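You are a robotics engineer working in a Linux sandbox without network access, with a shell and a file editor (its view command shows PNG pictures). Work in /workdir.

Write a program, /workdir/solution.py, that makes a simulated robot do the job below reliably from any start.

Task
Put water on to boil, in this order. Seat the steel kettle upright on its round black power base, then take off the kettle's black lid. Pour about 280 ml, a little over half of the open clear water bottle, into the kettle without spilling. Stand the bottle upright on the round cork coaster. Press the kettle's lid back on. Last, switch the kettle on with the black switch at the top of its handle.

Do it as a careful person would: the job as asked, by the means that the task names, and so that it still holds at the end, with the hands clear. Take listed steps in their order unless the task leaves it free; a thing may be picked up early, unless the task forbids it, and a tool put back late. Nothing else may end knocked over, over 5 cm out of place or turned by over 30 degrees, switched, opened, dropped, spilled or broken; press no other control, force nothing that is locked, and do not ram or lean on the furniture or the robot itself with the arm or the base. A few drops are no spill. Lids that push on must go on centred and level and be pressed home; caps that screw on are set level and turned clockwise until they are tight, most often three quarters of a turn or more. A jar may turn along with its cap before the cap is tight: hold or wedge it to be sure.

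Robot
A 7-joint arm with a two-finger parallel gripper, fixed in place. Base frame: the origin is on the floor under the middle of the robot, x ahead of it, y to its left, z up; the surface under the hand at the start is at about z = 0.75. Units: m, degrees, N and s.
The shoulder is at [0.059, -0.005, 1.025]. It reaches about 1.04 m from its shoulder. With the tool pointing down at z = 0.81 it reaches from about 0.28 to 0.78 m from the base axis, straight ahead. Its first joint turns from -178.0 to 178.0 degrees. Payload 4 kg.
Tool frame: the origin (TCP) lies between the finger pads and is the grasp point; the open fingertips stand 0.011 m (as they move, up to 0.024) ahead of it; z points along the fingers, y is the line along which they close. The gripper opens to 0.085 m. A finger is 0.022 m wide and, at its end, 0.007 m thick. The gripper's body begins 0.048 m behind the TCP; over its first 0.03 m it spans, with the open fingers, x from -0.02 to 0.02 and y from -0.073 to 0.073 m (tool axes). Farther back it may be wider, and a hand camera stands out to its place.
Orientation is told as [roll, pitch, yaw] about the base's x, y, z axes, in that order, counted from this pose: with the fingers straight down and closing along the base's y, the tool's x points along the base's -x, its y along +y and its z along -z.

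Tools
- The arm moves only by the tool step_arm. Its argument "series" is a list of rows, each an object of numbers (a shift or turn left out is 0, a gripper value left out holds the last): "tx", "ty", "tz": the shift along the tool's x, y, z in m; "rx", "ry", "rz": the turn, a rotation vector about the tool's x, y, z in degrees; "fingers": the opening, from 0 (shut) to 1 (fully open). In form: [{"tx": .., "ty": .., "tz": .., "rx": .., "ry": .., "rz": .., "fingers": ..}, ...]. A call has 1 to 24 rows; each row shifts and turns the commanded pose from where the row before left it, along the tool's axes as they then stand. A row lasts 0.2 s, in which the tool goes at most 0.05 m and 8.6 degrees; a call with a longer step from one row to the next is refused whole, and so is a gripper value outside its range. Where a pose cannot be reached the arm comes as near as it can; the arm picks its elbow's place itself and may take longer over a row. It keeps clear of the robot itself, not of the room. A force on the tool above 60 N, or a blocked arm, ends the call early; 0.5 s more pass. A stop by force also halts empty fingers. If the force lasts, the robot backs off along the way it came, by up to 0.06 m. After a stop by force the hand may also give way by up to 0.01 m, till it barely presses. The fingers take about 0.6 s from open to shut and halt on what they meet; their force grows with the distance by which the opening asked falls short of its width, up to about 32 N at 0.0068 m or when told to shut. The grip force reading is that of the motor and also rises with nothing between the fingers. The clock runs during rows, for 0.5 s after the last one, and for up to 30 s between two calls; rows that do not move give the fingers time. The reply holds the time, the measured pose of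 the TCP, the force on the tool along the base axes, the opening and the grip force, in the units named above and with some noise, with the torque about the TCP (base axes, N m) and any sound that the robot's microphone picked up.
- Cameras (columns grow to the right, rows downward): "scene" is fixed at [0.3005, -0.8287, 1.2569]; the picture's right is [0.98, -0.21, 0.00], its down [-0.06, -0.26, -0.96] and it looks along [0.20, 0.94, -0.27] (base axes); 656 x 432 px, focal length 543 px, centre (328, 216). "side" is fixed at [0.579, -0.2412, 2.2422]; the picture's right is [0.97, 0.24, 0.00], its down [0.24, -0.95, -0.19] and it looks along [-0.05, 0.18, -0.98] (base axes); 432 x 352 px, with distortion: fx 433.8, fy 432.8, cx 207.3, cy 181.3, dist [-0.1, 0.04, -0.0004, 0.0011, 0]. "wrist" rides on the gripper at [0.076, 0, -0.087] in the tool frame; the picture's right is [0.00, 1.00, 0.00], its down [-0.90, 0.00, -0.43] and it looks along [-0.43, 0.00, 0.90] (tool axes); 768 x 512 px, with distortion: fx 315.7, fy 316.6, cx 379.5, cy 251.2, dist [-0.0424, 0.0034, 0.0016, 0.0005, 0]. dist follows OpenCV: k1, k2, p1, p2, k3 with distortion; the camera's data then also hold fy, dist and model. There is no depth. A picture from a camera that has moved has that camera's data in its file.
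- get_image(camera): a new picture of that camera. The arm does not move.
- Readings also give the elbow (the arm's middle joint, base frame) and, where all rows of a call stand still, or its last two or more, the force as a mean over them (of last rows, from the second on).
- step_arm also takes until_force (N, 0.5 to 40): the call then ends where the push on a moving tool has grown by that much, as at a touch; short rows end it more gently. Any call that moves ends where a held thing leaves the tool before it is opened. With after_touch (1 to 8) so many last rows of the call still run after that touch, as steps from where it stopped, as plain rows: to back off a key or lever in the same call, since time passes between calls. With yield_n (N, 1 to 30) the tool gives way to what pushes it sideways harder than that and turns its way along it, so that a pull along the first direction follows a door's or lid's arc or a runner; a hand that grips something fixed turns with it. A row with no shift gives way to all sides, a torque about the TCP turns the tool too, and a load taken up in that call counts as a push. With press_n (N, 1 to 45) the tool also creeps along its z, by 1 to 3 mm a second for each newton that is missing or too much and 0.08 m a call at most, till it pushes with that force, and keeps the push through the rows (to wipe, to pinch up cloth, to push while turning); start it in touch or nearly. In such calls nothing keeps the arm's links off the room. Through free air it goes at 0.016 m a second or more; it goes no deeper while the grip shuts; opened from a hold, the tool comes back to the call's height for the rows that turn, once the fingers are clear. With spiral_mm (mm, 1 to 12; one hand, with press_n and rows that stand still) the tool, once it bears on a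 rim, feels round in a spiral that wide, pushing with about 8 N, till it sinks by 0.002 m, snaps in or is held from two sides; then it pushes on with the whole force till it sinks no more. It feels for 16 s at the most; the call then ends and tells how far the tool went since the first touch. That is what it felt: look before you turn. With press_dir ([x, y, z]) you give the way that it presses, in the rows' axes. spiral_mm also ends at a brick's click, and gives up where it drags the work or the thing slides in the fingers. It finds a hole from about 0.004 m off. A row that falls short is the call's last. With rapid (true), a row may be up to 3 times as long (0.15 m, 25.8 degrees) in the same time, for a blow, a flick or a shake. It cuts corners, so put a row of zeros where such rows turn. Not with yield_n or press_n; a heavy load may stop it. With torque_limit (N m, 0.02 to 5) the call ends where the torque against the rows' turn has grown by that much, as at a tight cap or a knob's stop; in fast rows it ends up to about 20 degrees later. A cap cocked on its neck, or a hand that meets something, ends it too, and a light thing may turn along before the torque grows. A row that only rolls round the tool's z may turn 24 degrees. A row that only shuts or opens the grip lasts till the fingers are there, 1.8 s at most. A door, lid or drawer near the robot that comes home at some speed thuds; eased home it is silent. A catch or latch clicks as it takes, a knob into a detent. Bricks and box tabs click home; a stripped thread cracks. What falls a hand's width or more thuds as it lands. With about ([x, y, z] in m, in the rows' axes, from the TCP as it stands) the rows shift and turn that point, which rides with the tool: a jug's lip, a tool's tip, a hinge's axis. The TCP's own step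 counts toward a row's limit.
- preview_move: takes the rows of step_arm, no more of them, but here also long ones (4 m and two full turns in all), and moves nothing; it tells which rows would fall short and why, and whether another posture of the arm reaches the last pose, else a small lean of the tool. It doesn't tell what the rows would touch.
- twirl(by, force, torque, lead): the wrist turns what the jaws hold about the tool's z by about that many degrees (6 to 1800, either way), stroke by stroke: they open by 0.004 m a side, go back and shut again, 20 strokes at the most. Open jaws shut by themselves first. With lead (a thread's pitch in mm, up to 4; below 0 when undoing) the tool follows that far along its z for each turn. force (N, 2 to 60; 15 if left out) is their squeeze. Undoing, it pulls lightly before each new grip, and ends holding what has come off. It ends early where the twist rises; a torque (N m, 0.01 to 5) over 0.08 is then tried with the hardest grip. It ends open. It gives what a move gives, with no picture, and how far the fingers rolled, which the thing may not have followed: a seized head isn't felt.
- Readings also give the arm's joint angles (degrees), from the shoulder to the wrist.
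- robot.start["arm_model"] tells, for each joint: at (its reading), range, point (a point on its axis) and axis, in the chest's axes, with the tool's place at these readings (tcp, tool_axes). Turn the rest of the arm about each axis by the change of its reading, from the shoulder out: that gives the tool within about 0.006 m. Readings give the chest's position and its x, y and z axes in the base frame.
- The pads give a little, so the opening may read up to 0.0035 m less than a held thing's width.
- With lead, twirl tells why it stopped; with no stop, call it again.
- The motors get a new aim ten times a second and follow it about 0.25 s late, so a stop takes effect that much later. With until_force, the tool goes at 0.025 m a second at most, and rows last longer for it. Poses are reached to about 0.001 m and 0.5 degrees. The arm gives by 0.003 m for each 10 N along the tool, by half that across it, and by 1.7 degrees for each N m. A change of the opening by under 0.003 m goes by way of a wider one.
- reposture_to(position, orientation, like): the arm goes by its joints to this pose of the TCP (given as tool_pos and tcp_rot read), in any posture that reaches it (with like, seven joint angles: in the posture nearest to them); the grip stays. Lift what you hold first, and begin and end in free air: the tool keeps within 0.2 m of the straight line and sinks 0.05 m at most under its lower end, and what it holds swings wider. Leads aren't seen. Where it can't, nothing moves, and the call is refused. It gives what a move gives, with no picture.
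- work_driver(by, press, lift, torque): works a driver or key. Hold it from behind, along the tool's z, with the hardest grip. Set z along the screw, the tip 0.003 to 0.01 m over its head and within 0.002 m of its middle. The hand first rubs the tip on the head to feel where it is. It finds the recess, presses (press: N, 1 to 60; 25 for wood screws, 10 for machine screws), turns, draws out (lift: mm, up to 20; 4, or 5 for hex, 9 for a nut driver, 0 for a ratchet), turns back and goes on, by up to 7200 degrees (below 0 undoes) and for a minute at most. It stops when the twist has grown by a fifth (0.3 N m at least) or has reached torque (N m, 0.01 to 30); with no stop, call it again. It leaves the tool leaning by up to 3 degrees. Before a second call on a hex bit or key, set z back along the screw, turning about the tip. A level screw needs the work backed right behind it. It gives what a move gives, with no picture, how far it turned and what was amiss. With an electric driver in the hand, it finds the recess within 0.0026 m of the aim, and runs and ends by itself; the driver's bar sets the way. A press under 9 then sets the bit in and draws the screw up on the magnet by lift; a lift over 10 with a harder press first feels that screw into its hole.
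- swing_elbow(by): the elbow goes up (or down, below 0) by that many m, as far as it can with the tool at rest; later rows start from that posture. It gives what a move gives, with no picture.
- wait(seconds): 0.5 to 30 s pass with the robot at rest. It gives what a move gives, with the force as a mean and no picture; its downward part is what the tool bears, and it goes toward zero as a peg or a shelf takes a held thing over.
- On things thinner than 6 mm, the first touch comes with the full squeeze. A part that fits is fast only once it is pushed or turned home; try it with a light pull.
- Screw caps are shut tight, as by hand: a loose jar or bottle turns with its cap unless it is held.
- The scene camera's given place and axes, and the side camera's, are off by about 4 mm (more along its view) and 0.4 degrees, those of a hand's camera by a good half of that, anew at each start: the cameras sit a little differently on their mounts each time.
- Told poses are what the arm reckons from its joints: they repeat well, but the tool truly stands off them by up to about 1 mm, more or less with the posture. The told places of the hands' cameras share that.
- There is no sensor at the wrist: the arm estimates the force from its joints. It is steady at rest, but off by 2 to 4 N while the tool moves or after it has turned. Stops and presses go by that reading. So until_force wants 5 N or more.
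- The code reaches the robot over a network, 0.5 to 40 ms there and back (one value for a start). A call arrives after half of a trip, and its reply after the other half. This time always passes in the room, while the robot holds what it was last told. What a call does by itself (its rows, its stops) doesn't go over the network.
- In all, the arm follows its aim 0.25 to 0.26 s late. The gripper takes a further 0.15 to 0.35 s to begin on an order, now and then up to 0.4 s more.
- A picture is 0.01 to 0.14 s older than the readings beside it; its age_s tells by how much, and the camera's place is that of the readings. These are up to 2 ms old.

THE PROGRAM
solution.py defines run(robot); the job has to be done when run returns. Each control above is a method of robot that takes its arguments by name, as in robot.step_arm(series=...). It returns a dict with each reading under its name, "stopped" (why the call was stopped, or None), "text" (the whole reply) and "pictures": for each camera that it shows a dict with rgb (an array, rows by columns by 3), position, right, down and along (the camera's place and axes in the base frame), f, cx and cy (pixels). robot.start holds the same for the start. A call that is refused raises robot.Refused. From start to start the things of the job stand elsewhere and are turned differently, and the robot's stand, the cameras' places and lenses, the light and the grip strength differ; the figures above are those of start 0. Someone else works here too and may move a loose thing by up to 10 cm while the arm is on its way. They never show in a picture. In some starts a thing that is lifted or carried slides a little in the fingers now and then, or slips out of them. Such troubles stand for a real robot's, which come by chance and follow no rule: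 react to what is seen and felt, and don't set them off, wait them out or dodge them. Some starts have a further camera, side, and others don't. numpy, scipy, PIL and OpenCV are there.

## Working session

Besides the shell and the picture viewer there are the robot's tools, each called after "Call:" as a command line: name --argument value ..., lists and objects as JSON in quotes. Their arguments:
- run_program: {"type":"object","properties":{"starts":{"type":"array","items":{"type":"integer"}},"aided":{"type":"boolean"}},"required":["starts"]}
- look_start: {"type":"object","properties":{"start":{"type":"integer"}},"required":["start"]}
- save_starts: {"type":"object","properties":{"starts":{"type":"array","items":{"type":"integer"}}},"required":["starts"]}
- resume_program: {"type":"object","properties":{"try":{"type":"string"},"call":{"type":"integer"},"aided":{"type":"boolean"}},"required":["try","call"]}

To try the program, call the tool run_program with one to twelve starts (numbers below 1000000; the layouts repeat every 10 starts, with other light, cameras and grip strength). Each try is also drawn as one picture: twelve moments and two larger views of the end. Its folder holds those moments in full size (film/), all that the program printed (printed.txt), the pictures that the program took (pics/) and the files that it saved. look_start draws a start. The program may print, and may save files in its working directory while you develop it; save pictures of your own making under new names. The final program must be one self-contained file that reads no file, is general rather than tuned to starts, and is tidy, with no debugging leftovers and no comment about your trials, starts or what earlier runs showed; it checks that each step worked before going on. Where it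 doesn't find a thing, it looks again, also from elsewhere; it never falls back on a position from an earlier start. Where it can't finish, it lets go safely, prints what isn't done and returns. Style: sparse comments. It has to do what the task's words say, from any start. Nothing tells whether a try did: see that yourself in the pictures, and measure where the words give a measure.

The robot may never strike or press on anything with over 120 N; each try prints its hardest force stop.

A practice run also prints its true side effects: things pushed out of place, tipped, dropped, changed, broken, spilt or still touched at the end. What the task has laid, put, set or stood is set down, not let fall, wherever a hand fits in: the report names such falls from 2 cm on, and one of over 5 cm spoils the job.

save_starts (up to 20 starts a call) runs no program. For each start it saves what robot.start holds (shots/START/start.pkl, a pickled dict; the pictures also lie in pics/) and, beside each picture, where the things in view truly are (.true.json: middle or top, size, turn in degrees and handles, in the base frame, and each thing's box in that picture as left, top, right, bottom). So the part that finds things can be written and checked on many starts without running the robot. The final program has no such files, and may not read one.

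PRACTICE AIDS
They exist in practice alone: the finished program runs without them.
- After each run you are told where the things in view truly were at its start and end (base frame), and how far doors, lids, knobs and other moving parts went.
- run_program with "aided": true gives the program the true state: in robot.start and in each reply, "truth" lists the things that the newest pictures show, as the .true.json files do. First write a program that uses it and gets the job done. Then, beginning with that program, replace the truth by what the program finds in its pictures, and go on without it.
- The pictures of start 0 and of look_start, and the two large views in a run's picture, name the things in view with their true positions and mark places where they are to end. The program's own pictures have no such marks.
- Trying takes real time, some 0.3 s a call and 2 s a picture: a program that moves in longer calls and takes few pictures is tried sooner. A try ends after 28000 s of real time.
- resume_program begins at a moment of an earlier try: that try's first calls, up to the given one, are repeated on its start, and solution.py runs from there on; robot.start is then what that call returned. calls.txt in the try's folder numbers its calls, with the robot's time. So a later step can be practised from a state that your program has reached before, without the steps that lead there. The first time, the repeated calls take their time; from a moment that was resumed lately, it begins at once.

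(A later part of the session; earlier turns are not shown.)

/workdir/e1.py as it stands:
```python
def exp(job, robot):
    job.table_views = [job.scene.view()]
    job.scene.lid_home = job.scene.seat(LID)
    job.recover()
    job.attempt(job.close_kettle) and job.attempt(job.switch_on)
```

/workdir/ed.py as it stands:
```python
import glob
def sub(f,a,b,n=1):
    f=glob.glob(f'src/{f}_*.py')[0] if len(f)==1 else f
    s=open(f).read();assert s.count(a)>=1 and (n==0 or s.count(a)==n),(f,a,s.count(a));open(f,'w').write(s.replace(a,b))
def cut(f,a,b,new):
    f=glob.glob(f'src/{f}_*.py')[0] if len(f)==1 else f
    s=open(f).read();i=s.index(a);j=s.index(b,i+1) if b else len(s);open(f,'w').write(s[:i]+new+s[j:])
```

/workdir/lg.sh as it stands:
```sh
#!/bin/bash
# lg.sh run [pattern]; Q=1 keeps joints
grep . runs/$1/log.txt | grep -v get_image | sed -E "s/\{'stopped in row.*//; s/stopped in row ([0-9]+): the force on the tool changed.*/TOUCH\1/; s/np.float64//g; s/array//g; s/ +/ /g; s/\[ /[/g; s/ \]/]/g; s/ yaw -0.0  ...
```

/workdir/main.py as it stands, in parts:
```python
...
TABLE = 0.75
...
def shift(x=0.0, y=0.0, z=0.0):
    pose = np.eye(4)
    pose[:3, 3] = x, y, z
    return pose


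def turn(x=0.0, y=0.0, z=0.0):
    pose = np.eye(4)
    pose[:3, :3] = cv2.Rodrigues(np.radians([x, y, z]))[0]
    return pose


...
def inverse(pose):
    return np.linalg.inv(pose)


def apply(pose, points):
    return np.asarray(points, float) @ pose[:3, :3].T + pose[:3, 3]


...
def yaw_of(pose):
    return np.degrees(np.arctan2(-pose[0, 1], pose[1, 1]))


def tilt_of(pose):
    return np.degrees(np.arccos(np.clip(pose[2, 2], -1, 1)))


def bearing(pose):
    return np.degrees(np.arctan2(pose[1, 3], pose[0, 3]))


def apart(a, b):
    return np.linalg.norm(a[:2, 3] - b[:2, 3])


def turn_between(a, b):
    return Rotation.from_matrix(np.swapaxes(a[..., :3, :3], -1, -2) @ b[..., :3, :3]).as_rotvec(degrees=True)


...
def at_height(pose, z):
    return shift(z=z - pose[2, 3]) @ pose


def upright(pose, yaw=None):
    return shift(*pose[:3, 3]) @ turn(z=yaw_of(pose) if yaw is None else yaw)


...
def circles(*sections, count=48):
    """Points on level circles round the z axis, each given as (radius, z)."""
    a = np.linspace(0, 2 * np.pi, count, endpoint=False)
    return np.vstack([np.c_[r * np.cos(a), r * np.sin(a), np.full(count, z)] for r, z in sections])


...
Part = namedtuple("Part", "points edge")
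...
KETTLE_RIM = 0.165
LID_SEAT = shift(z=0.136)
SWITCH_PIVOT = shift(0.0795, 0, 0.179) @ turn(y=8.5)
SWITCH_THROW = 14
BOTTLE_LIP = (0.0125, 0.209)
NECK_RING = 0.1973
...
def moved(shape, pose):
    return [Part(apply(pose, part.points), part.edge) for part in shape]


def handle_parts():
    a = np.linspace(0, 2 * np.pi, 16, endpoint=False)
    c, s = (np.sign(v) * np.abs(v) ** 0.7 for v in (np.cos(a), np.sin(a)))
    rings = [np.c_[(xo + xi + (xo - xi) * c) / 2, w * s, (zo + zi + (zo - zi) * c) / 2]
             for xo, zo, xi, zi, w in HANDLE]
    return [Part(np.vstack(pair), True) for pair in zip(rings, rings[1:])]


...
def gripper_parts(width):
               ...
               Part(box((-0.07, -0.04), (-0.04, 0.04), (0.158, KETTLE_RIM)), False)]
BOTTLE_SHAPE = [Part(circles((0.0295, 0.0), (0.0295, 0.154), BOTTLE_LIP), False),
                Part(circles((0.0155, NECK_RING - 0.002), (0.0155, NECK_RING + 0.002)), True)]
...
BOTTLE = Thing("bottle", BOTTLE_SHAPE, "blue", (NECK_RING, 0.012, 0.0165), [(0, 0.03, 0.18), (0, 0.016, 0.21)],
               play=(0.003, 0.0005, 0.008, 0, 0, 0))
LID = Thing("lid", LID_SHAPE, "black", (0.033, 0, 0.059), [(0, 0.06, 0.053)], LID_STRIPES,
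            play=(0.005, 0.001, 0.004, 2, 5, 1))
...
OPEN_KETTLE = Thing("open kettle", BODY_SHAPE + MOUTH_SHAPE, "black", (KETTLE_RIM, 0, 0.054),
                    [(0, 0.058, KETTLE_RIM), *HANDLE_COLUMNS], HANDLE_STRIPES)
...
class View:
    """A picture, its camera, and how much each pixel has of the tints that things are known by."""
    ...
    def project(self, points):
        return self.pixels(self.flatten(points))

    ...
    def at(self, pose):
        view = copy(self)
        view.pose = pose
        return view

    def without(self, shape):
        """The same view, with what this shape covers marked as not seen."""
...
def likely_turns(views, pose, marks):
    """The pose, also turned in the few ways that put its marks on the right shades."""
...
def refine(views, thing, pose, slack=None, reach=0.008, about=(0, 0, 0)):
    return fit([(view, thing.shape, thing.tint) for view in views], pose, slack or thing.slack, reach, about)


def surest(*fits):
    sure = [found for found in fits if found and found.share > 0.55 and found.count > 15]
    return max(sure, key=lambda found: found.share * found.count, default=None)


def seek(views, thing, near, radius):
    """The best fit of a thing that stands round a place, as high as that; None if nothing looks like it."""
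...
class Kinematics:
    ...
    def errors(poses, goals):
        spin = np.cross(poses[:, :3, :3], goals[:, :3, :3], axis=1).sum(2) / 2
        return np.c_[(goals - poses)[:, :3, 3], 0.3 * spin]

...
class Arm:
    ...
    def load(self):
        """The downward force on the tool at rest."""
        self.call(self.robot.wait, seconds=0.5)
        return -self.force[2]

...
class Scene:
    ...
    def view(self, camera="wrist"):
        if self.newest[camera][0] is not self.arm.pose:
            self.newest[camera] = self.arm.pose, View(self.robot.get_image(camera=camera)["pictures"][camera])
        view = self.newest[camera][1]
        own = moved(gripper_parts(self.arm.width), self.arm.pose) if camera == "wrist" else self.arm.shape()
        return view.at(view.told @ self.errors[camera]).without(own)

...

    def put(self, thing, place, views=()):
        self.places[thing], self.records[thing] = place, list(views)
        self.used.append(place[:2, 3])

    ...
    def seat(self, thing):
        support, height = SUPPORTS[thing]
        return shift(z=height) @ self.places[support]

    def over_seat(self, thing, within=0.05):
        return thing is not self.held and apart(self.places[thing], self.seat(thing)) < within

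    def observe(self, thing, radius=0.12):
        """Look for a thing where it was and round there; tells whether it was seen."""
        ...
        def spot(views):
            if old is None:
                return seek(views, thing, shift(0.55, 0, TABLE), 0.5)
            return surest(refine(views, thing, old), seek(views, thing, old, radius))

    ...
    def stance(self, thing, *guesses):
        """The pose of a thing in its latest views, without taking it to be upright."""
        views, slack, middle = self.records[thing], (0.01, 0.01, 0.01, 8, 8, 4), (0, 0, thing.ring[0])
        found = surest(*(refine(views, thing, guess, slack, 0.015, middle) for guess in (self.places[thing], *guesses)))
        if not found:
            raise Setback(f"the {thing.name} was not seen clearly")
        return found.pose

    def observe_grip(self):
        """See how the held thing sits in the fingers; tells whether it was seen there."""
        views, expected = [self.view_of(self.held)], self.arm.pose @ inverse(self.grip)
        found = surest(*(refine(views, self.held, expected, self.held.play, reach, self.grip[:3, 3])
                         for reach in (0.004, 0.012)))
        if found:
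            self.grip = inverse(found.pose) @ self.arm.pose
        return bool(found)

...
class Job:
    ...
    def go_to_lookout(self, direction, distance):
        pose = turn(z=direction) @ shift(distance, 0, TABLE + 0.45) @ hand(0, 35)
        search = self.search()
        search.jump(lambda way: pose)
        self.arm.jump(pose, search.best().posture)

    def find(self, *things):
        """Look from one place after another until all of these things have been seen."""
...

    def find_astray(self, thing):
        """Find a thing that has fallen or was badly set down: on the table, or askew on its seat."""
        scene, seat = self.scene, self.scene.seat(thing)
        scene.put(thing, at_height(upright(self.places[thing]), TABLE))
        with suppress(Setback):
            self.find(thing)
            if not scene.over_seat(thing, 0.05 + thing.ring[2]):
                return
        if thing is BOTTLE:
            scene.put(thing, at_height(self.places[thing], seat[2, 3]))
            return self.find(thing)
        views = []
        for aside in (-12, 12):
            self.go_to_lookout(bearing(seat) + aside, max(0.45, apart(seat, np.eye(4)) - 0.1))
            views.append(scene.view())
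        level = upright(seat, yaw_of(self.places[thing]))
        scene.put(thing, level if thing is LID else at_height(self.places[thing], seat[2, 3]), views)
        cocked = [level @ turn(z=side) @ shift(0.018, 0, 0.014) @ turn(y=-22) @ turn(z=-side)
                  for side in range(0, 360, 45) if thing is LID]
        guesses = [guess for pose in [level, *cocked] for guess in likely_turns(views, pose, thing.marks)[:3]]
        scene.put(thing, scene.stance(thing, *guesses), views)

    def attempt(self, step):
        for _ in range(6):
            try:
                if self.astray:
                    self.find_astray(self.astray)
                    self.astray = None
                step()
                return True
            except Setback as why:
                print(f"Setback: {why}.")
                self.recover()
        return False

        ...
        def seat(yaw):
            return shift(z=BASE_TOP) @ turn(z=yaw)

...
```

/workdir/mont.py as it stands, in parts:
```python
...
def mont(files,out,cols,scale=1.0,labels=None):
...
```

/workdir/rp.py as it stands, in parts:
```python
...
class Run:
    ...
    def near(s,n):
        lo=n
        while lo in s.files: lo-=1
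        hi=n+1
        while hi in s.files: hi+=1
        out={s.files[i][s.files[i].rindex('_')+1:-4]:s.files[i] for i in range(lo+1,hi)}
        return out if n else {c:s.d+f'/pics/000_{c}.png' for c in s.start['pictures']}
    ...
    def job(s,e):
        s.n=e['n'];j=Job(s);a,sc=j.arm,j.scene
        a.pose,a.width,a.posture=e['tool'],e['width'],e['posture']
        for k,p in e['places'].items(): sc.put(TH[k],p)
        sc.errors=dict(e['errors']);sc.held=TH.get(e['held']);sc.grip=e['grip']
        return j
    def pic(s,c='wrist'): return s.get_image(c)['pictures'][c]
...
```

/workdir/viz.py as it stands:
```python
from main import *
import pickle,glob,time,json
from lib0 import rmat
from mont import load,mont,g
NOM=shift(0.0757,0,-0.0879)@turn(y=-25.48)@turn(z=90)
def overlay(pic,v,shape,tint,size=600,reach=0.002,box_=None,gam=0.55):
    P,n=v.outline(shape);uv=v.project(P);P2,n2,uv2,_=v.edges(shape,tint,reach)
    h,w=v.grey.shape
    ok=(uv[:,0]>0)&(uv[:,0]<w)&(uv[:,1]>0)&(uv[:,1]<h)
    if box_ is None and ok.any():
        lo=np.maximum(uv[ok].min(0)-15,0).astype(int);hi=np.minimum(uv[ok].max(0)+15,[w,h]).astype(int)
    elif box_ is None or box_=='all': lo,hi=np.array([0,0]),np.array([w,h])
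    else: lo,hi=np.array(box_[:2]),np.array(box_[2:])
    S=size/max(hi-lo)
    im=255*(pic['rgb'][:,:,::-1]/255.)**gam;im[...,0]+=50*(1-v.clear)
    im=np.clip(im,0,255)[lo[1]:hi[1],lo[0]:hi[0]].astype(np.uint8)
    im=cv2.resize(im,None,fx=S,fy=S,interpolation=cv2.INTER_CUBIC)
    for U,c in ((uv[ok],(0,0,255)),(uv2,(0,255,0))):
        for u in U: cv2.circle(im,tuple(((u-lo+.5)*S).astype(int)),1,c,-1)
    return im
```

View /workdir/v/a.png

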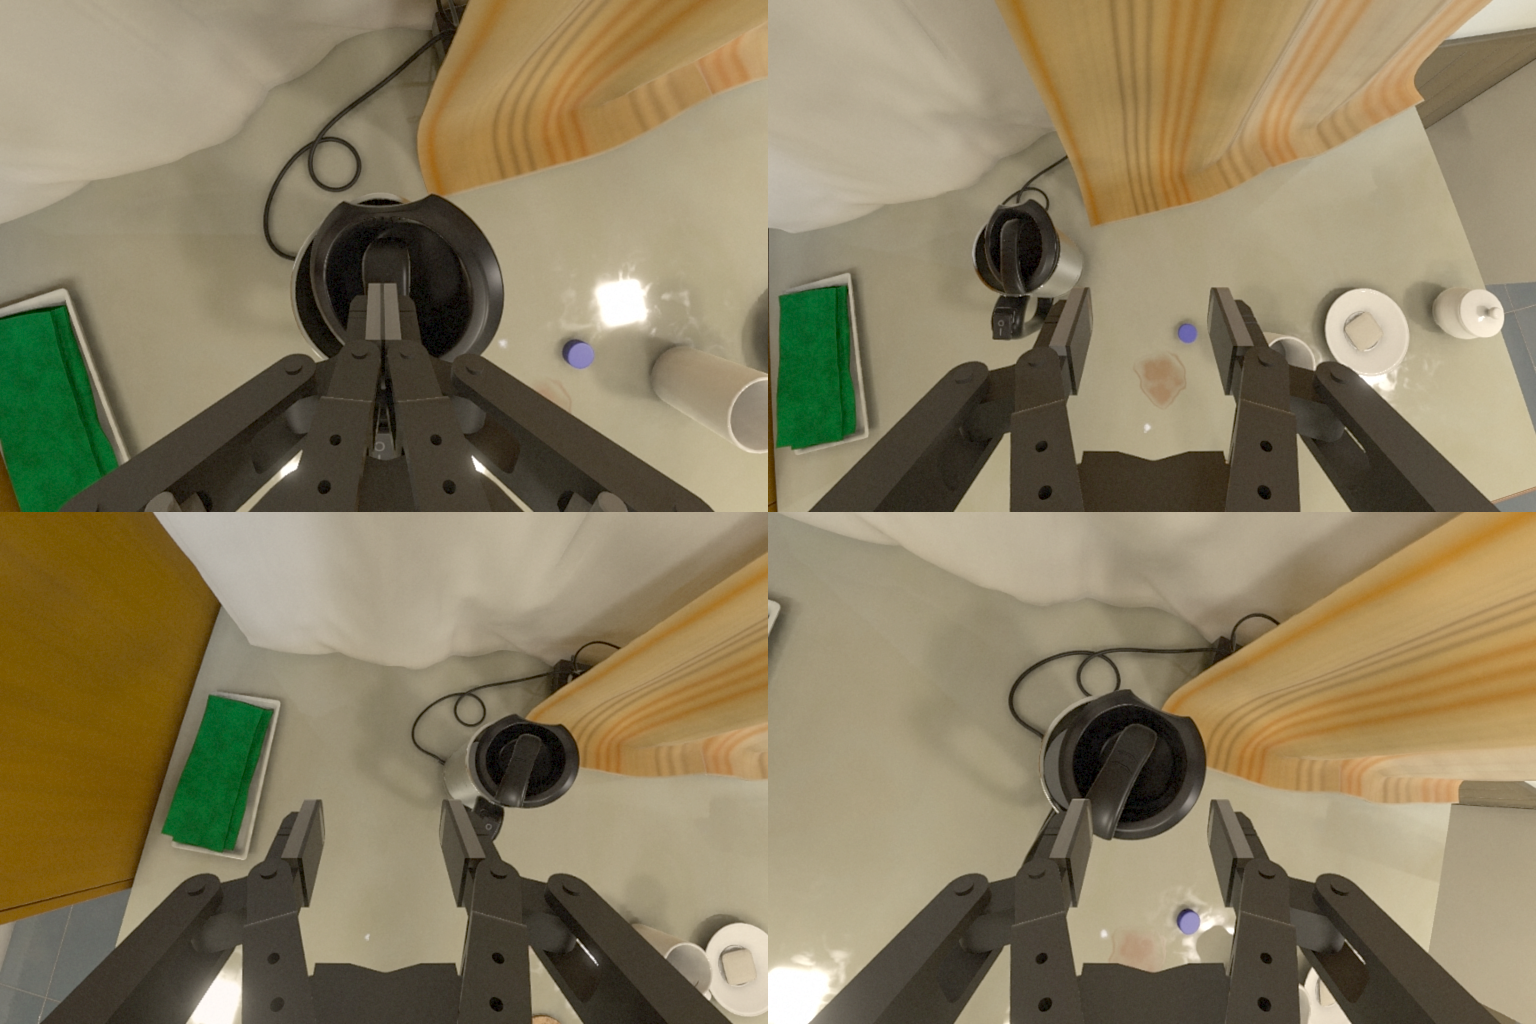

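```bash
cd /workdir; cat > t14.py <<'E'
from rp import *
r=Run('017_start105')
e=r.log[0];j=r.job(e);sc=j.scene
def V(k,w):
    p=load(r.files[k]);v=View(p);tool=v.told@inverse(NOM)
    return p,v.at(v.told@sc.errors['wrist']).without(moved(gripper_parts(w),tool))
P,views=zip(*[V(29,.05),V(31,.05),V(34,.05),V(21,.05)])
true=shift(.805,-.015,.938)@turn(x=-27.7,y=-3)@turn(z=173)@shift(-.0024,0,-.026)
K=sc.places[OPEN_KETTLE];seat=sc.seat(LID)
dark=moved([Part(circles((0.05,KETTLE_RIM)),False),*handle_parts()],K)
mv=[v.without(dark) for v in views]
def show(n,f): 
    d=inverse(true)@f.pose
    print(n,f'{f.share:.2f}/{f.count}',((apply(f.pose,(0,0,.045))-apply(true,(0,0,.045)))*1000).round(1),turn_between(true,f.pose).round(0),round(tilt_of(f.pose)))
sl,mid=(0.01,0.01,0.01,8,8,4),(0,0,.033)
for vs in (views,mv):
  show('true',refine(vs[:2],LID,true,sl,.008,mid))
  level=upright(seat,165.6)
  for side in range(0,360,45):
    g=level@turn(z=side)@shift(0.018,0,0.014)@turn(y=-22)@turn(z=-side)
    f=refine(vs[:2],LID,g,sl,.015,mid);f=refine(vs[:2],LID,f.pose,sl,.008,mid);show(side,f)
mont([overlay(p,v,moved(LID.shape,true),'black',size=420) for p,v in zip(P,mv)],'v/a.png',4)
E
python3 t14.py
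```

```text
true 0.74/135 [-2.1 -2.7 -2.4] [-1.  5.  0.] 28
0 0.66/119 [-1.9  0.2 -5.3] [-15. -11.  -6.] 12
45 0.67/121 [-1.9  0.2 -5.3] [-15. -11.  -7.] 12
90 0.62/117 [-1.1 -3.9  4.3] [-14.  -9.  -8.] 13
135 0.76/136 [-2.2 -3.  -2.8] [ -2.   5. -11.] 28
180 0.63/114 [-3.5 -2.3  4. ] [-10.   6. -14.] 22
225 0.66/119 [-2.1  0.3 -5.3] [-14. -11. -11.] 12
270 0.67/120 [-2.   0.2 -5.3] [-15. -11.  -9.] 12
315 0.67/121 [-1.9  0.1 -5.3] [-15. -11.  -7.] 12
true 0.94/67 [-1.7 -1.9 -0.6] [-1.  2.  0.] 27
0 0.69/58 [-1.9 -0.2 -4.8] [-16. -10.  -7.] 10
45 0.89/59 [-1.   0.5  7.5] [-6. -7. -3.] 21
90 0.94/59 [-1.3 -0.4  4.4] [-4. -3. -7.] 23
135 0.95/71 [-2.2 -2.7 -2. ] [ -2.   5. -11.] 28
180 0.76/77 [-4.3 -2.1  7. ] [-14.   6. -13.] 19
225 0.53/63 [-2.4  1.4 -5.4] [-25.   2. -11.] 11
270 0.24/19 [9.2 2.1 2.1] [-44.  -4. -10.] 18
315 0.42/44 [-1.6 -1.9  1.1] [-39. -21.  -3.] 18
```

View /workdir/v/a.png

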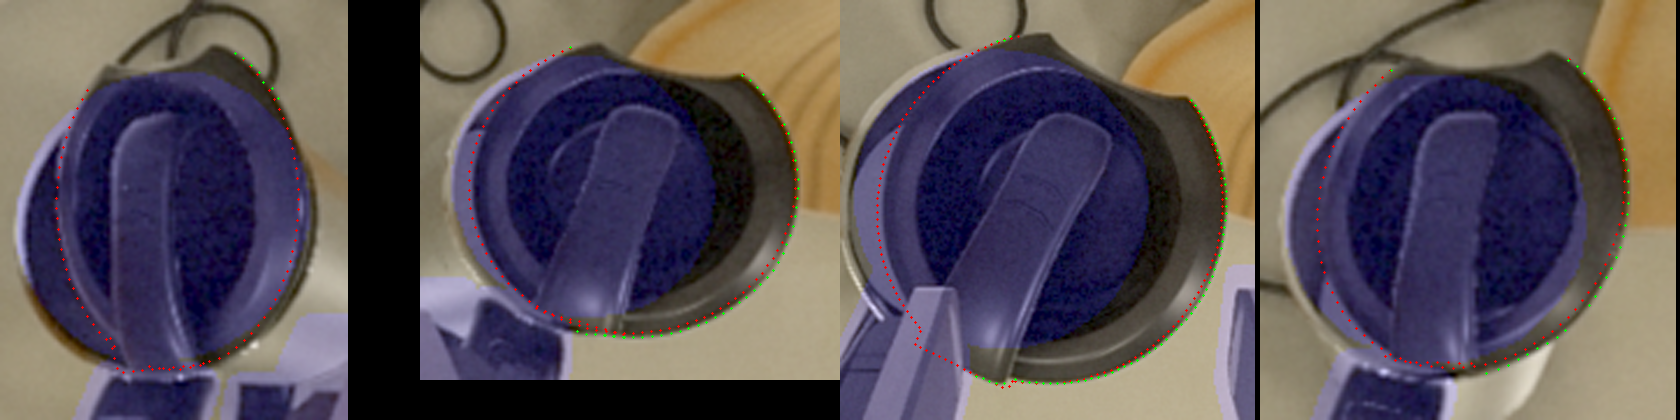

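```bash
cd /workdir; python3 - <<'E'
from ed import *
cut('g','    def find_astray','    def attempt','''    def find_astray(self, thing):
        """Find a thing that has fallen or was badly set down: on the table, or askew on its seat."""
        scene, place, seat = self.scene, upright(self.places[thing]), self.scene.seat(thing)
        scene.put(thing, at_height(place, TABLE))
        with suppress(Setback):
            self.find(thing)
            if not scene.over_seat(thing, 0.05 + thing.ring[2]):
                return
        scene.put(thing, upright(seat, yaw_of(place)) if thing is LID else at_height(self.places[thing], seat[2, 3]))
        if thing is BOTTLE:
            return self.find(thing)
        views = []
        for aside in (-12, 0, 12):
            self.go_to_lookout(bearing(seat) + aside, max(0.45, apart(seat, np.eye(4)) - 0.1))
            views.append(scene.view())
        scene.observe_askew(thing, views)

''')
sub('f','''            return view
        if self.held:''','''            return self.without_mouth(view) if tilt_of(self.places[LID]) > 3 else view
        if self.held:''')
sub('f','''    def put(self''','''    def without_mouth(self, view):
        """A view without the open kettle's dark parts, against which its lid does not show."""
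        return view.without(moved(DARK_SHAPE, self.places[OPEN_KETTLE]))

    def put(self''')
sub('f','''            return surest(refine(views, thing, old), seek(views, thing, old, radius))''',
'''            return surest(refine(views, thing, old), tilt_of(old) <= 3 and seek(views, thing, old, radius))''')
sub('f','''        found = surest(*(refine(views, thing, guess, slack, 0.015, middle) for guess in (self.places[thing], *guesses)))
''','''        rough = [refine(views, thing, guess, slack, 0.015, middle).pose for guess in (self.places[thing], *guesses)]
        found = surest(*(refine(views, thing, pose, slack, about=middle) for pose in rough))
''')
sub('f','''    def observe_grip''','''    def observe_askew(self, thing, views):
        """See how a thing rests on its seat."""
        level = self.places[thing]
        self.records[thing], guesses = views, likely_turns(views, level, thing.marks)
        if thing is LID:
            self.records[thing] = [self.without_mouth(view) for view in views]
            guesses = [level @ turn(z=side) @ COCKED @ turn(z=-side) for side in range(0, 360, 30)]
        pose = self.stance(thing, *guesses)
        self.put(thing, likely_turns(views, pose, thing.marks)[1] if thing is LID else pose, self.records[thing])

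    def observe_grip''')
sub('b','SWITCH_THROW = 14\n','')
sub('b','LID_SEAT = shift(z=0.136)\n','LID_SEAT = shift(z=0.136)\nCOCKED = shift(0.018, 0, 0.014) @ turn(y=-24)\n')
sub('b','BOTTLE_SHAPE =','DARK_SHAPE = [Part(circles((0.05, KETTLE_RIM)), False), *handle_parts()]\nBOTTLE_SHAPE =')
E
python3 mkexp.py 014_start105 145 e1.py
```

```text
(no output)
```

Call:
resume_program --try "014_start105" --call 145 --aided true

```text
start 105: the program ran to its end; ended at 341 s after 82 calls; force stops 0; side effects: none; picture: runs/018_start105/film.png
truly, at the start (base frame, m): steel kettle middle [0.545, 0.243, 0.839], turned 151.0 degrees; kettle base top [0.805, -0.001, 0.763], turned 5.0 degrees; water bottle middle [0.771, -0.349, 0.854], turned 27.0 degrees; coaster top [0.389, -0.191, 0.756], turned -153.0 degrees; kettle switch middle [0.487, 0.275, 0.93], turned to 0.0 degrees (shut 0.0, open 14.0)
truly, at the end (base frame, m): steel kettle middle [0.778, 0.003, 0.852], turned 165.0 degrees; water bottle middle [0.39, -0.187, 0.86], turned -35.0 degrees; coaster top [0.389, -0.191, 0.756], turned -153.0 degrees; kettle switch middle [0.714, 0.02, 0.939], turned to 14.0 degrees (shut 0.0, open 14.0); kettle lid middle [0.802, -0.003, 0.925], turned 166.0 degrees; kettle base middle [0.805, -0.001, 0.761], turned 82.0 degrees; kettle cord middle [0.94, 0.017, 0.76]; bottle cap middle [0.64, -0.21, 0.757], turned -90.0 degrees; white curtain middle [0.999, 0.086, 1.351], its own corners [[0.984, 0.437, 0.752], [1.069, -0.299, 0.751], [1.021, -0.213, 1.964], [0.979, 0.399, 1.965]], 5% lying open
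truly, parts that move: kettle switch turns from 0 (shut) to 14 (open) degrees: 0 at the start, 0 to 14 on the way, 14 at the end
END t 341.1 calls 82 switch 14.0
```

```bash
cd /workdir; W=170 ./lg.sh 018_start105 | sed -n '22,62p'
```

```text
 plan cost 1.13 of 8 cpu .0 {}
 #28 t278.3 repo0 p[.6908 -.151 1.2001] F[. -1.4 -2.] w0.0500/0 
 plan cost .03 of 9 cpu .0 {}
 #30 t280.5 repo0 p[.7068 -.0037 1.2004] F[-1.4 .2 -1.4] w0.0500/0 
 plan cost .04 of 8 cpu .0 {}
 #32 t281.9 repo0 p[.6917 .1433 1.1999] F[-.7 -.2 -.9] w0.0500/0 
 stance lid [3v .66/93 ..26.. 3v .61/78] [.8084 -.0264 .9156] yaw 167.3 tilt 25.0 ERR [-1.1 -.3 .8] dyaw -5.7 tt 28
== close_kettle t=281.9
 plan cost 1.03 of 26 cpu .1 {grasp: 180/22, , height: .865, spot: [. . .136]}
 #34 t285.1 repo0 p[.7709 .025 1.0702] F[-1. 1.6 .1] w0.0500/0 
 #35 t286.5 step1 p[.7706 .0268 1.07] F[-1.4 .2 .5] w0.0500/0 
 obs lid [1v .97/74 3v .96/130] [.8091 -.0264 .9156] yaw 167.4 tilt 25.0 ERR [-.3 -.2 .8] dyaw -5.6 tt 28
 #37 t288.0 step4 p[.7716 .0249 1.0158] F[-.1 .5 -.3] w0.0500/0 
 obs lid [1v .90/70 3v .96/162] [.8097 -.0265 .9157] yaw 167.3 tilt 25.0 ERR [.2 -.3 .9] dyaw -5.7 tt 28
 #39 t289.5 step4 p[.7793 .0179 1.0015] F[.2 1.4 -1.] w0.0500/0 T[.805 -.015 .938]/173/28 
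 #40 t291.2 step6 p[.8031 -.005 .9599] F[-.3 -.4 -.9] w0.0500/0 T[.805 -.015 .938]/173/28 
 #41 t293.1 step6 p[.8031 -.0049 .9599] F[-.2 -.4 -.5] w0.0265/38 T[.805 -.015 .938]/172/27 
 #42 t295.6 step10 p[.8032 -.0047 1.0306] F[.9 .5 -.9] w0.0265/38 T[.805 -.015 1.008]/172/27 
 grip lid [1v 1.00/53 1v 1.00/53] slid [-.5 -.4 -.3] rot [.7 1.2 -.] tilt 26.1 ERR [.6 -.2 1.5] dyaw -4.8 tt 27
 plan cost .64 of 2 cpu .0 {grasp: 180/22, height: .865, spot: [. . .136]}
 #44 t297.6 step6 p[.8079 -.0256 1.0368] F[-.8 1.1 -2.6] w0.0265/38 T[.807 -.026 1.012]/168/1 
 #45 t298.7 step3 p[.8082 -.0256 1.035] F[.1 .6 -1.7] w0.0265/38 T[.808 -.026 1.01]/167/1 
 grip lid [1v .99/93 1v .99/93] slid [-.4 -.7 1.9] rot [1.3 1. -.1] tilt .7 ERR [.1 -.6 -.9] dyaw -.1 tt 1
 obs open kettle [1v .00/0 ..7.. 3v .27/25] [.8035 -.0068 .763] yaw 164.0 ERR [-.1 -2.7 .] dyaw -1.0 tt 0
 #49 t300.9 step3 p[.8039 -.0036 1.0367] F[-.7 -.4 -1.4] w0.0265/38 T[.803 -.003 1.012]/166/1 
 grip lid [1v 1.00/102 1v 1.00/102] slid [-.3 -.6 1.9] rot [.9 1.3 -.1] tilt .2 ERR [1. -1.1 -1.2] dyaw -.4 tt 1
 obs open kettle [1v .00/0 ..8.. 1v .00/0] [.8035 -.0068 .763] yaw 164.0 ERR [-.1 -2.7 .] dyaw -1.0 tt 0
 #53 t303.0 step4 p[.8045 -.0032 .9973] F[-1.5 -1. -1.7] w0.0265/38 T[.804 -.003 .973]/166/1 
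 grip lid [1v .99/97 1v 1.00/98] slid [-.6 -.6 1.5] rot [1.1 1.5 -.1] tilt .1 ERR [.4 -.9 -1.2] dyaw -.4 tt 1
 #55 t304.2 step3 p[.8046 -.0029 .9857] F[-3.2 -.9 -1.1] w0.0265/38 T[.804 -.002 .961]/165/1 
 #56 t305.3 wait0 p[.8048 -.0028 .9863] F[-3. -.9 -1.5] w0.0265/38 T[.804 -.003 .962]/165/1 
 #57 t310.4 step24 p[.8049 -.0031 .9486] F[.4 .4 .6] w0.0265/38 T[.804 -.003 .924]/166/0 snap TOUCH23
 #58 t311.4 wait0 p[.8048 -.0032 .9487] F[.2 .7 .5] w0.0265/38 T[.804 -.003 .924]/166/0 
 #59 t312.5 step3 p[.8047 -.0032 .9487] F[1. -.1 2.3] w0.0265/38 T[.804 -.003 .924]/166/0 
 #60 t313.5 wait0 p[.8047 -.0032 .9487] F[1.3 . 2.7] w0.0265/38 T[.804 -.003 .924]/166/0 
 #61 t315.8 step6 p[.805 -.003 .9467] F[2.1 1.3 -.1] w0.0500/0 T[.802 -.003 .925]/166/0 
 #62 t317.9 step8 p[.7803 .0023 1.013] F[2.1 .9 2.3] w0.0500/0 T[.802 -.003 .925]/166/0 
 obs kettle [1v .96/173 ..7.. 1v .96/173] [.8042 -.0044 .763] yaw 165.2 ERR [-.3 -.2 .] dyaw .2 tt 0
 #64 t319.7 step4 p[.7803 .0019 1.07] F[1.8 .7 .5] w0.0500/0 T[.802 -.003 .925]/166/0 
 obs kettle [1v .99/184 ..7.. 2v .98/356] [.8044 -.0043 .763] yaw 165.2 ERR [-.1 -.2 .] dyaw .2 tt 0
 stance kettle [2v .97/352 2v .97/352] [.8046 -.0079 .7618] yaw 165.3 tilt 1.3 ERR [.1 -3.8 -1.2] dyaw .3 tt 0
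```

```bash
cd /workdir; cat > t15.py <<'E'
from rp import *
from mont import rect
ims=[]
for name in sys.argv[1:]:
    r=Run(name)
    es=[e for e in r.log if e['thing']=='bottle']
    print(name,[(e['n'],e['kind'],e['T']['water bottle']['tilt']) for e in es]); 
    for e in es:
        r.n=e['n'];ims.append(g(r.near(e['n'])['wrist'],.8))
print(es[0]['T']['water bottle'],es[-1]['T']['water bottle'])
mont(ims[1:],'v/a.png',4,.55)
E
python3 t15.py 014_start101
```

```text
014_start101 [(2, 'observe', 0), (73, 'observe', 0), (75, 'observe', 0), (77, 'observe', 0), (82, 'grip', 0), (87, 'grip', 0), (91, 'grip', 40), (97, 'grip', 86), (102, 'grip', 0), (106, 'grip', 0), (110, 'grip', 1), (116, 'observe', 0), (118, 'observe', 0)]
{'name': 'water bottle', 'centre': [0.689, -0.306, 0.854], 'size': [0.061, 0.058, 0.209], 'yaw': -54.0, 'tilt': 0, 'foot_top_z': [0.75, 0.959]} {'name': 'water bottle', 'centre': [0.295, 0.046, 0.86], 'size': [0.061, 0.058, 0.209], 'yaw': 66.0, 'tilt': 0, 'foot_top_z': [0.756, 0.965]}
```

View /workdir/v/a.png

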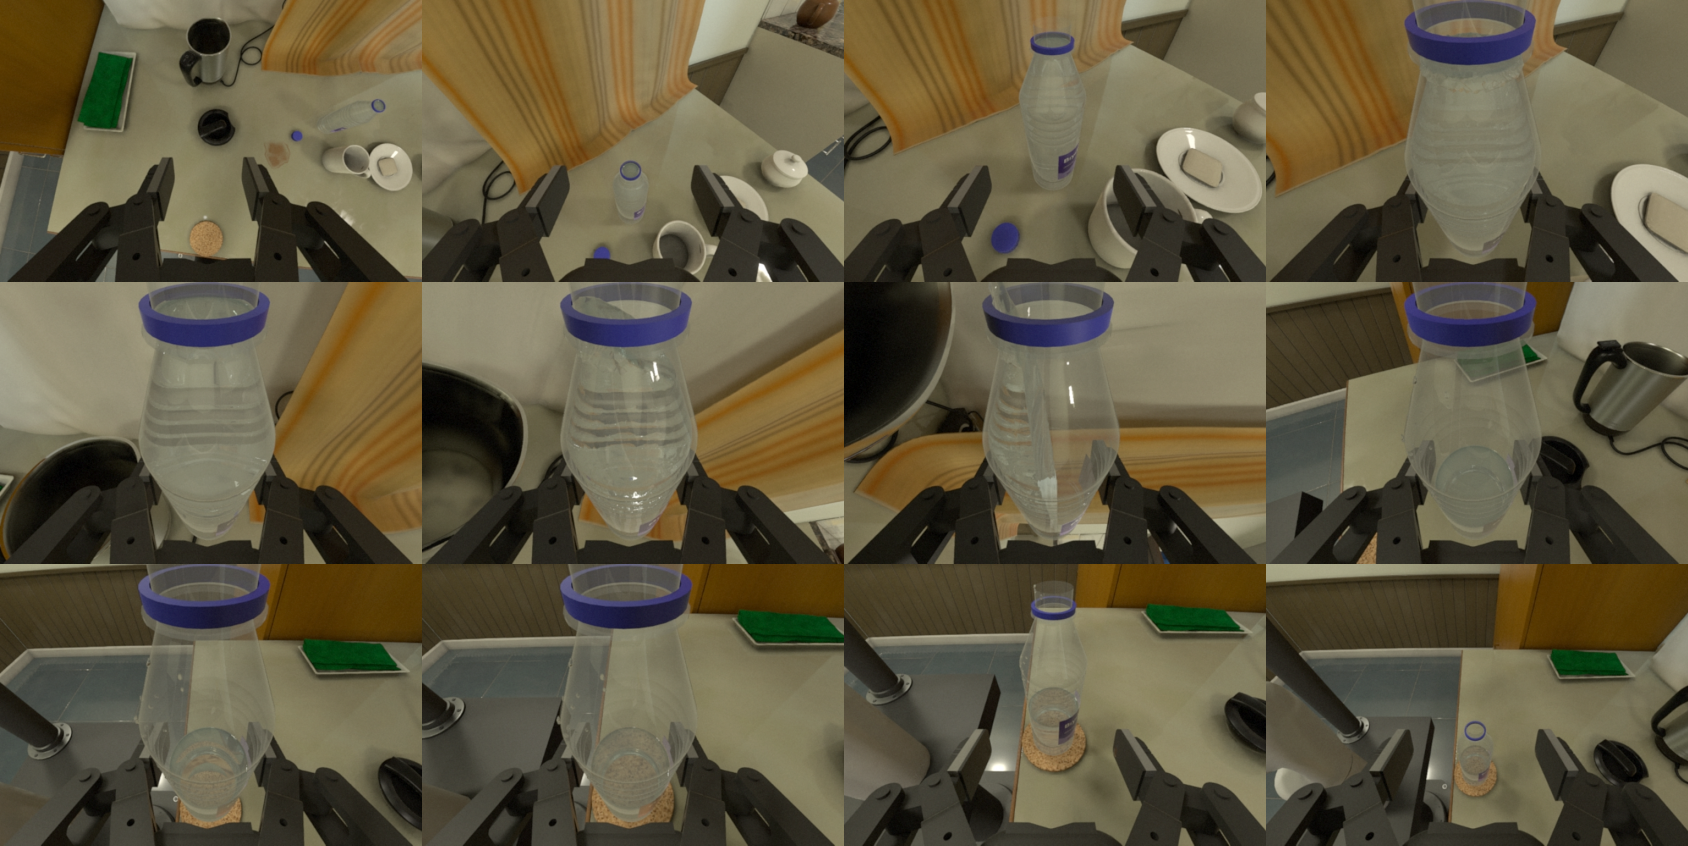

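```bash
cd /workdir; cat > t15.py <<'E'
from rp import *
ims=[]
def rect(p,v,B,res=0.0004):
    d=v.pose[:3,3]-B[:3,3];u=np.array([-d[1],d[0],0]);u/=np.linalg.norm(u)
    a=np.arange(-.04,.04,res);b=np.arange(.225,-.015,-res)
    P=B[:3,3]+a[None,:,None]*u+b[:,None,None]*np.array([0,0,1.])
    im=cv2.remap(p['rgb'][:,:,::-1].astype(np.float32),v.project(P).astype(np.float32),None,cv2.INTER_CUBIC)
    m=np.median(im[:,60:140],axis=(0,1));im=np.clip(128+(im-m)*128/m.mean()*2.0,0,255).astype(np.uint8)
    for k in range(0,22):
        y=int((.225-k*.01)/res);cv2.line(im,(0,y),(20,y),(0,255,255),1);cv2.line(im,(180,y),(200,y),(0,255,255),1)
        if k%2==0: cv2.putText(im,str(k*10),(0,y-2),0,.35,(0,0,255),1)
    return im
A=[];Bs=[]
for name in sys.argv[1:]:
    r=Run(name)
    es=[e for e in r.log if e['thing']=='bottle']
    gi=[i for i,e in enumerate(es) if e['kind']=='grip']
    for e,L in ((es[gi[0]-1],A),(es[gi[-1]+1],Bs)):
        j=r.job(e);j.scene.observe(BOTTLE);L.append(rect(r.pic(),j.scene.view(),j.places[BOTTLE]))
mont(A+Bs,'v/a.png',len(A))
E
python3 t15.py 014_start10{1,2,3,4,6,7,8,9}
```

```text
(no output)
```

View /workdir/v/a.png

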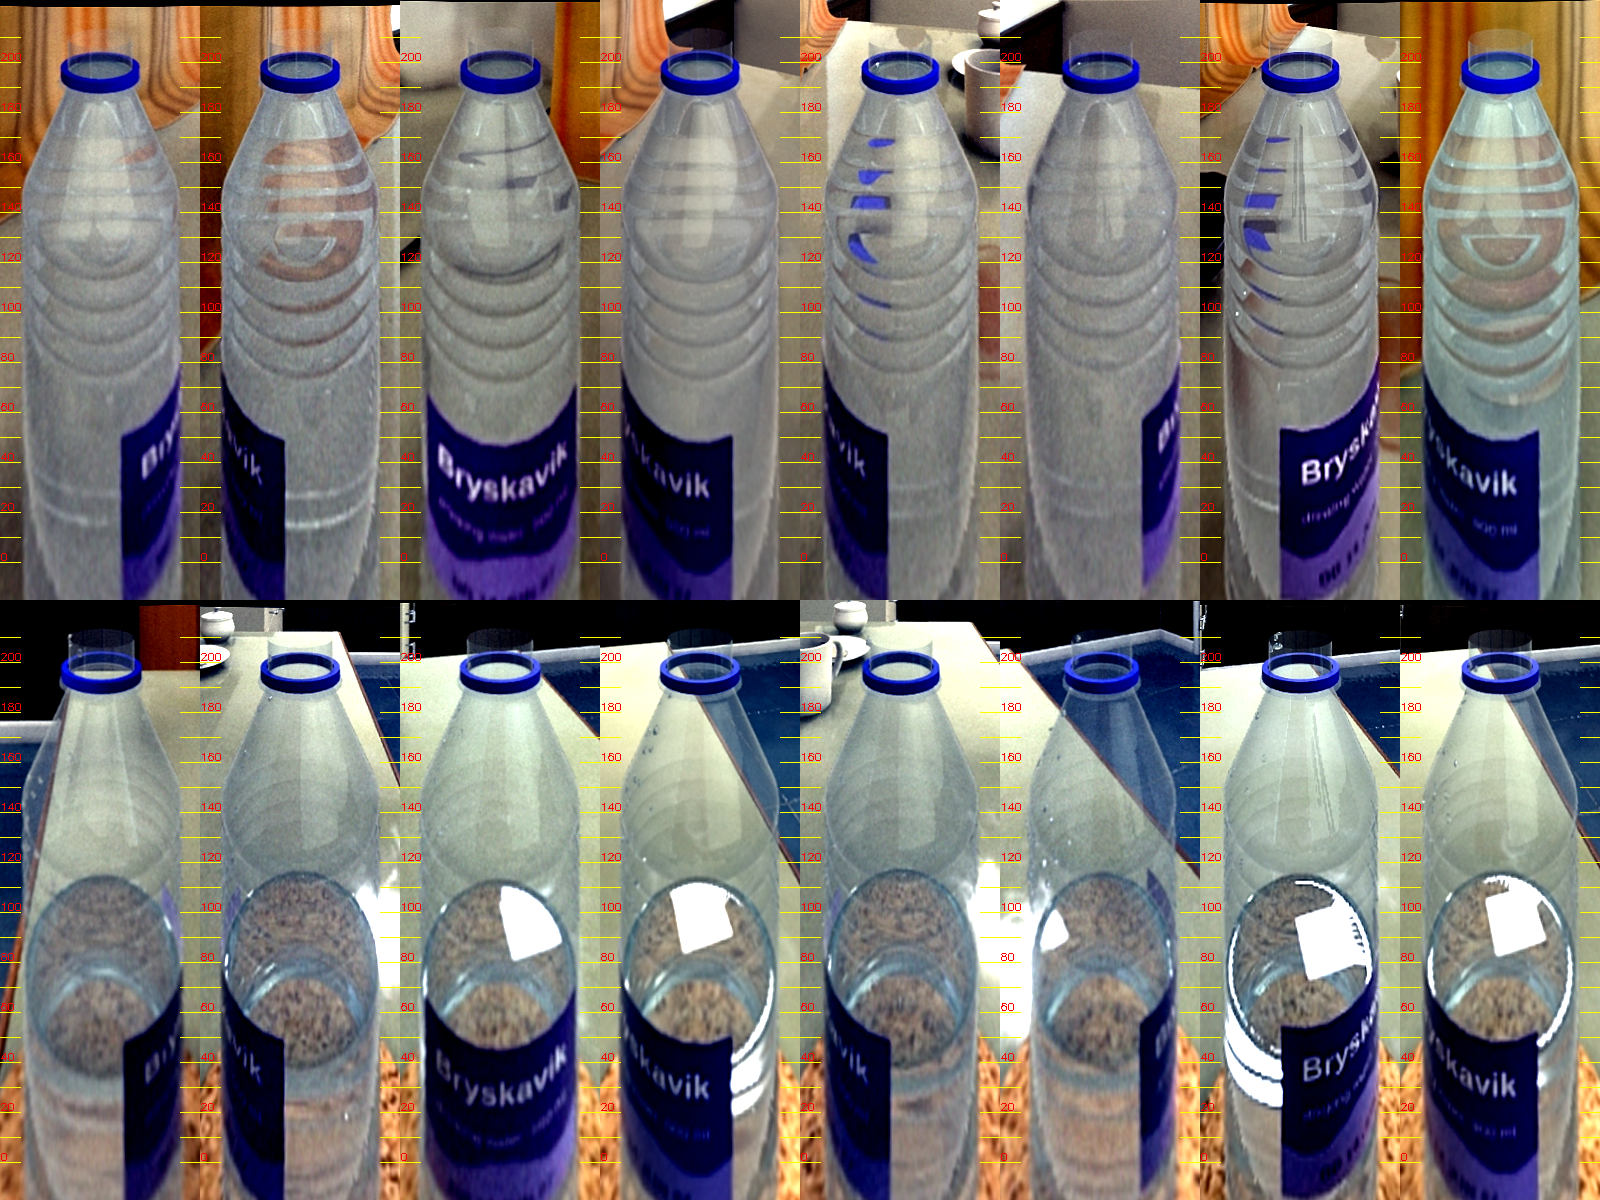

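```bash
cd /workdir; cat > t16.py <<'E'
from rp import *
ims=[]
def draw(p,v,B,circs,box_,S):
    im=p['rgb'][box_[1]:box_[3],box_[0]:box_[2],::-1].astype(np.float32)
    m=np.median(im,axis=(0,1));im=np.clip(128+(im-m)*128/m.mean()*1.8,0,255).astype(np.uint8)
    im=cv2.resize(im,None,fx=S,fy=S,interpolation=cv2.INTER_CUBIC)
    for c,col in circs:
        for u in v.project(apply(B,circles(c,count=40))): cv2.circle(im,tuple(((u-box_[:2]+.5)*S).astype(int)),1,col,-1)
    return im
for name in sys.argv[1:]:
    r=Run(name)
    es=[e for e in r.log if e['thing']=='bottle']
    gi=[i for i,e in enumerate(es) if e['kind']=='grip']
    e=es[gi[-1]+1];j=r.job(e);j.scene.observe(BOTTLE);v=j.scene.view();B=j.places[BOTTLE];print((inverse(B)@v.pose)[:3,3])
    C=[((.0285,.084),(0,0,255)),((.0305,.154),(0,255,0)),((.0125,.192),(0,255,0))]
    ims.append(draw(r.pic(),v,B,C,np.array([310,20,450,380]),3))
    e=es[gi[-3]];j=r.job(e);j.scene.observe_grip();v=j.scene.view();B=j.arm.pose@inverse(j.scene.grip)
    ims.append(draw(r.pic(),v,B,C,np.array([230,0,530,500]),2))
mont([np.hstack([np.pad(i,((0,1080-len(i)),(0,0),(0,0))) for i in ims])],'v/a.png',1)
E
python3 t16.py 014_start10{1,7}
```

```text
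[-0.1309  0.0003  0.2488]
[-0.1335 -0.0011  0.251 ]
```

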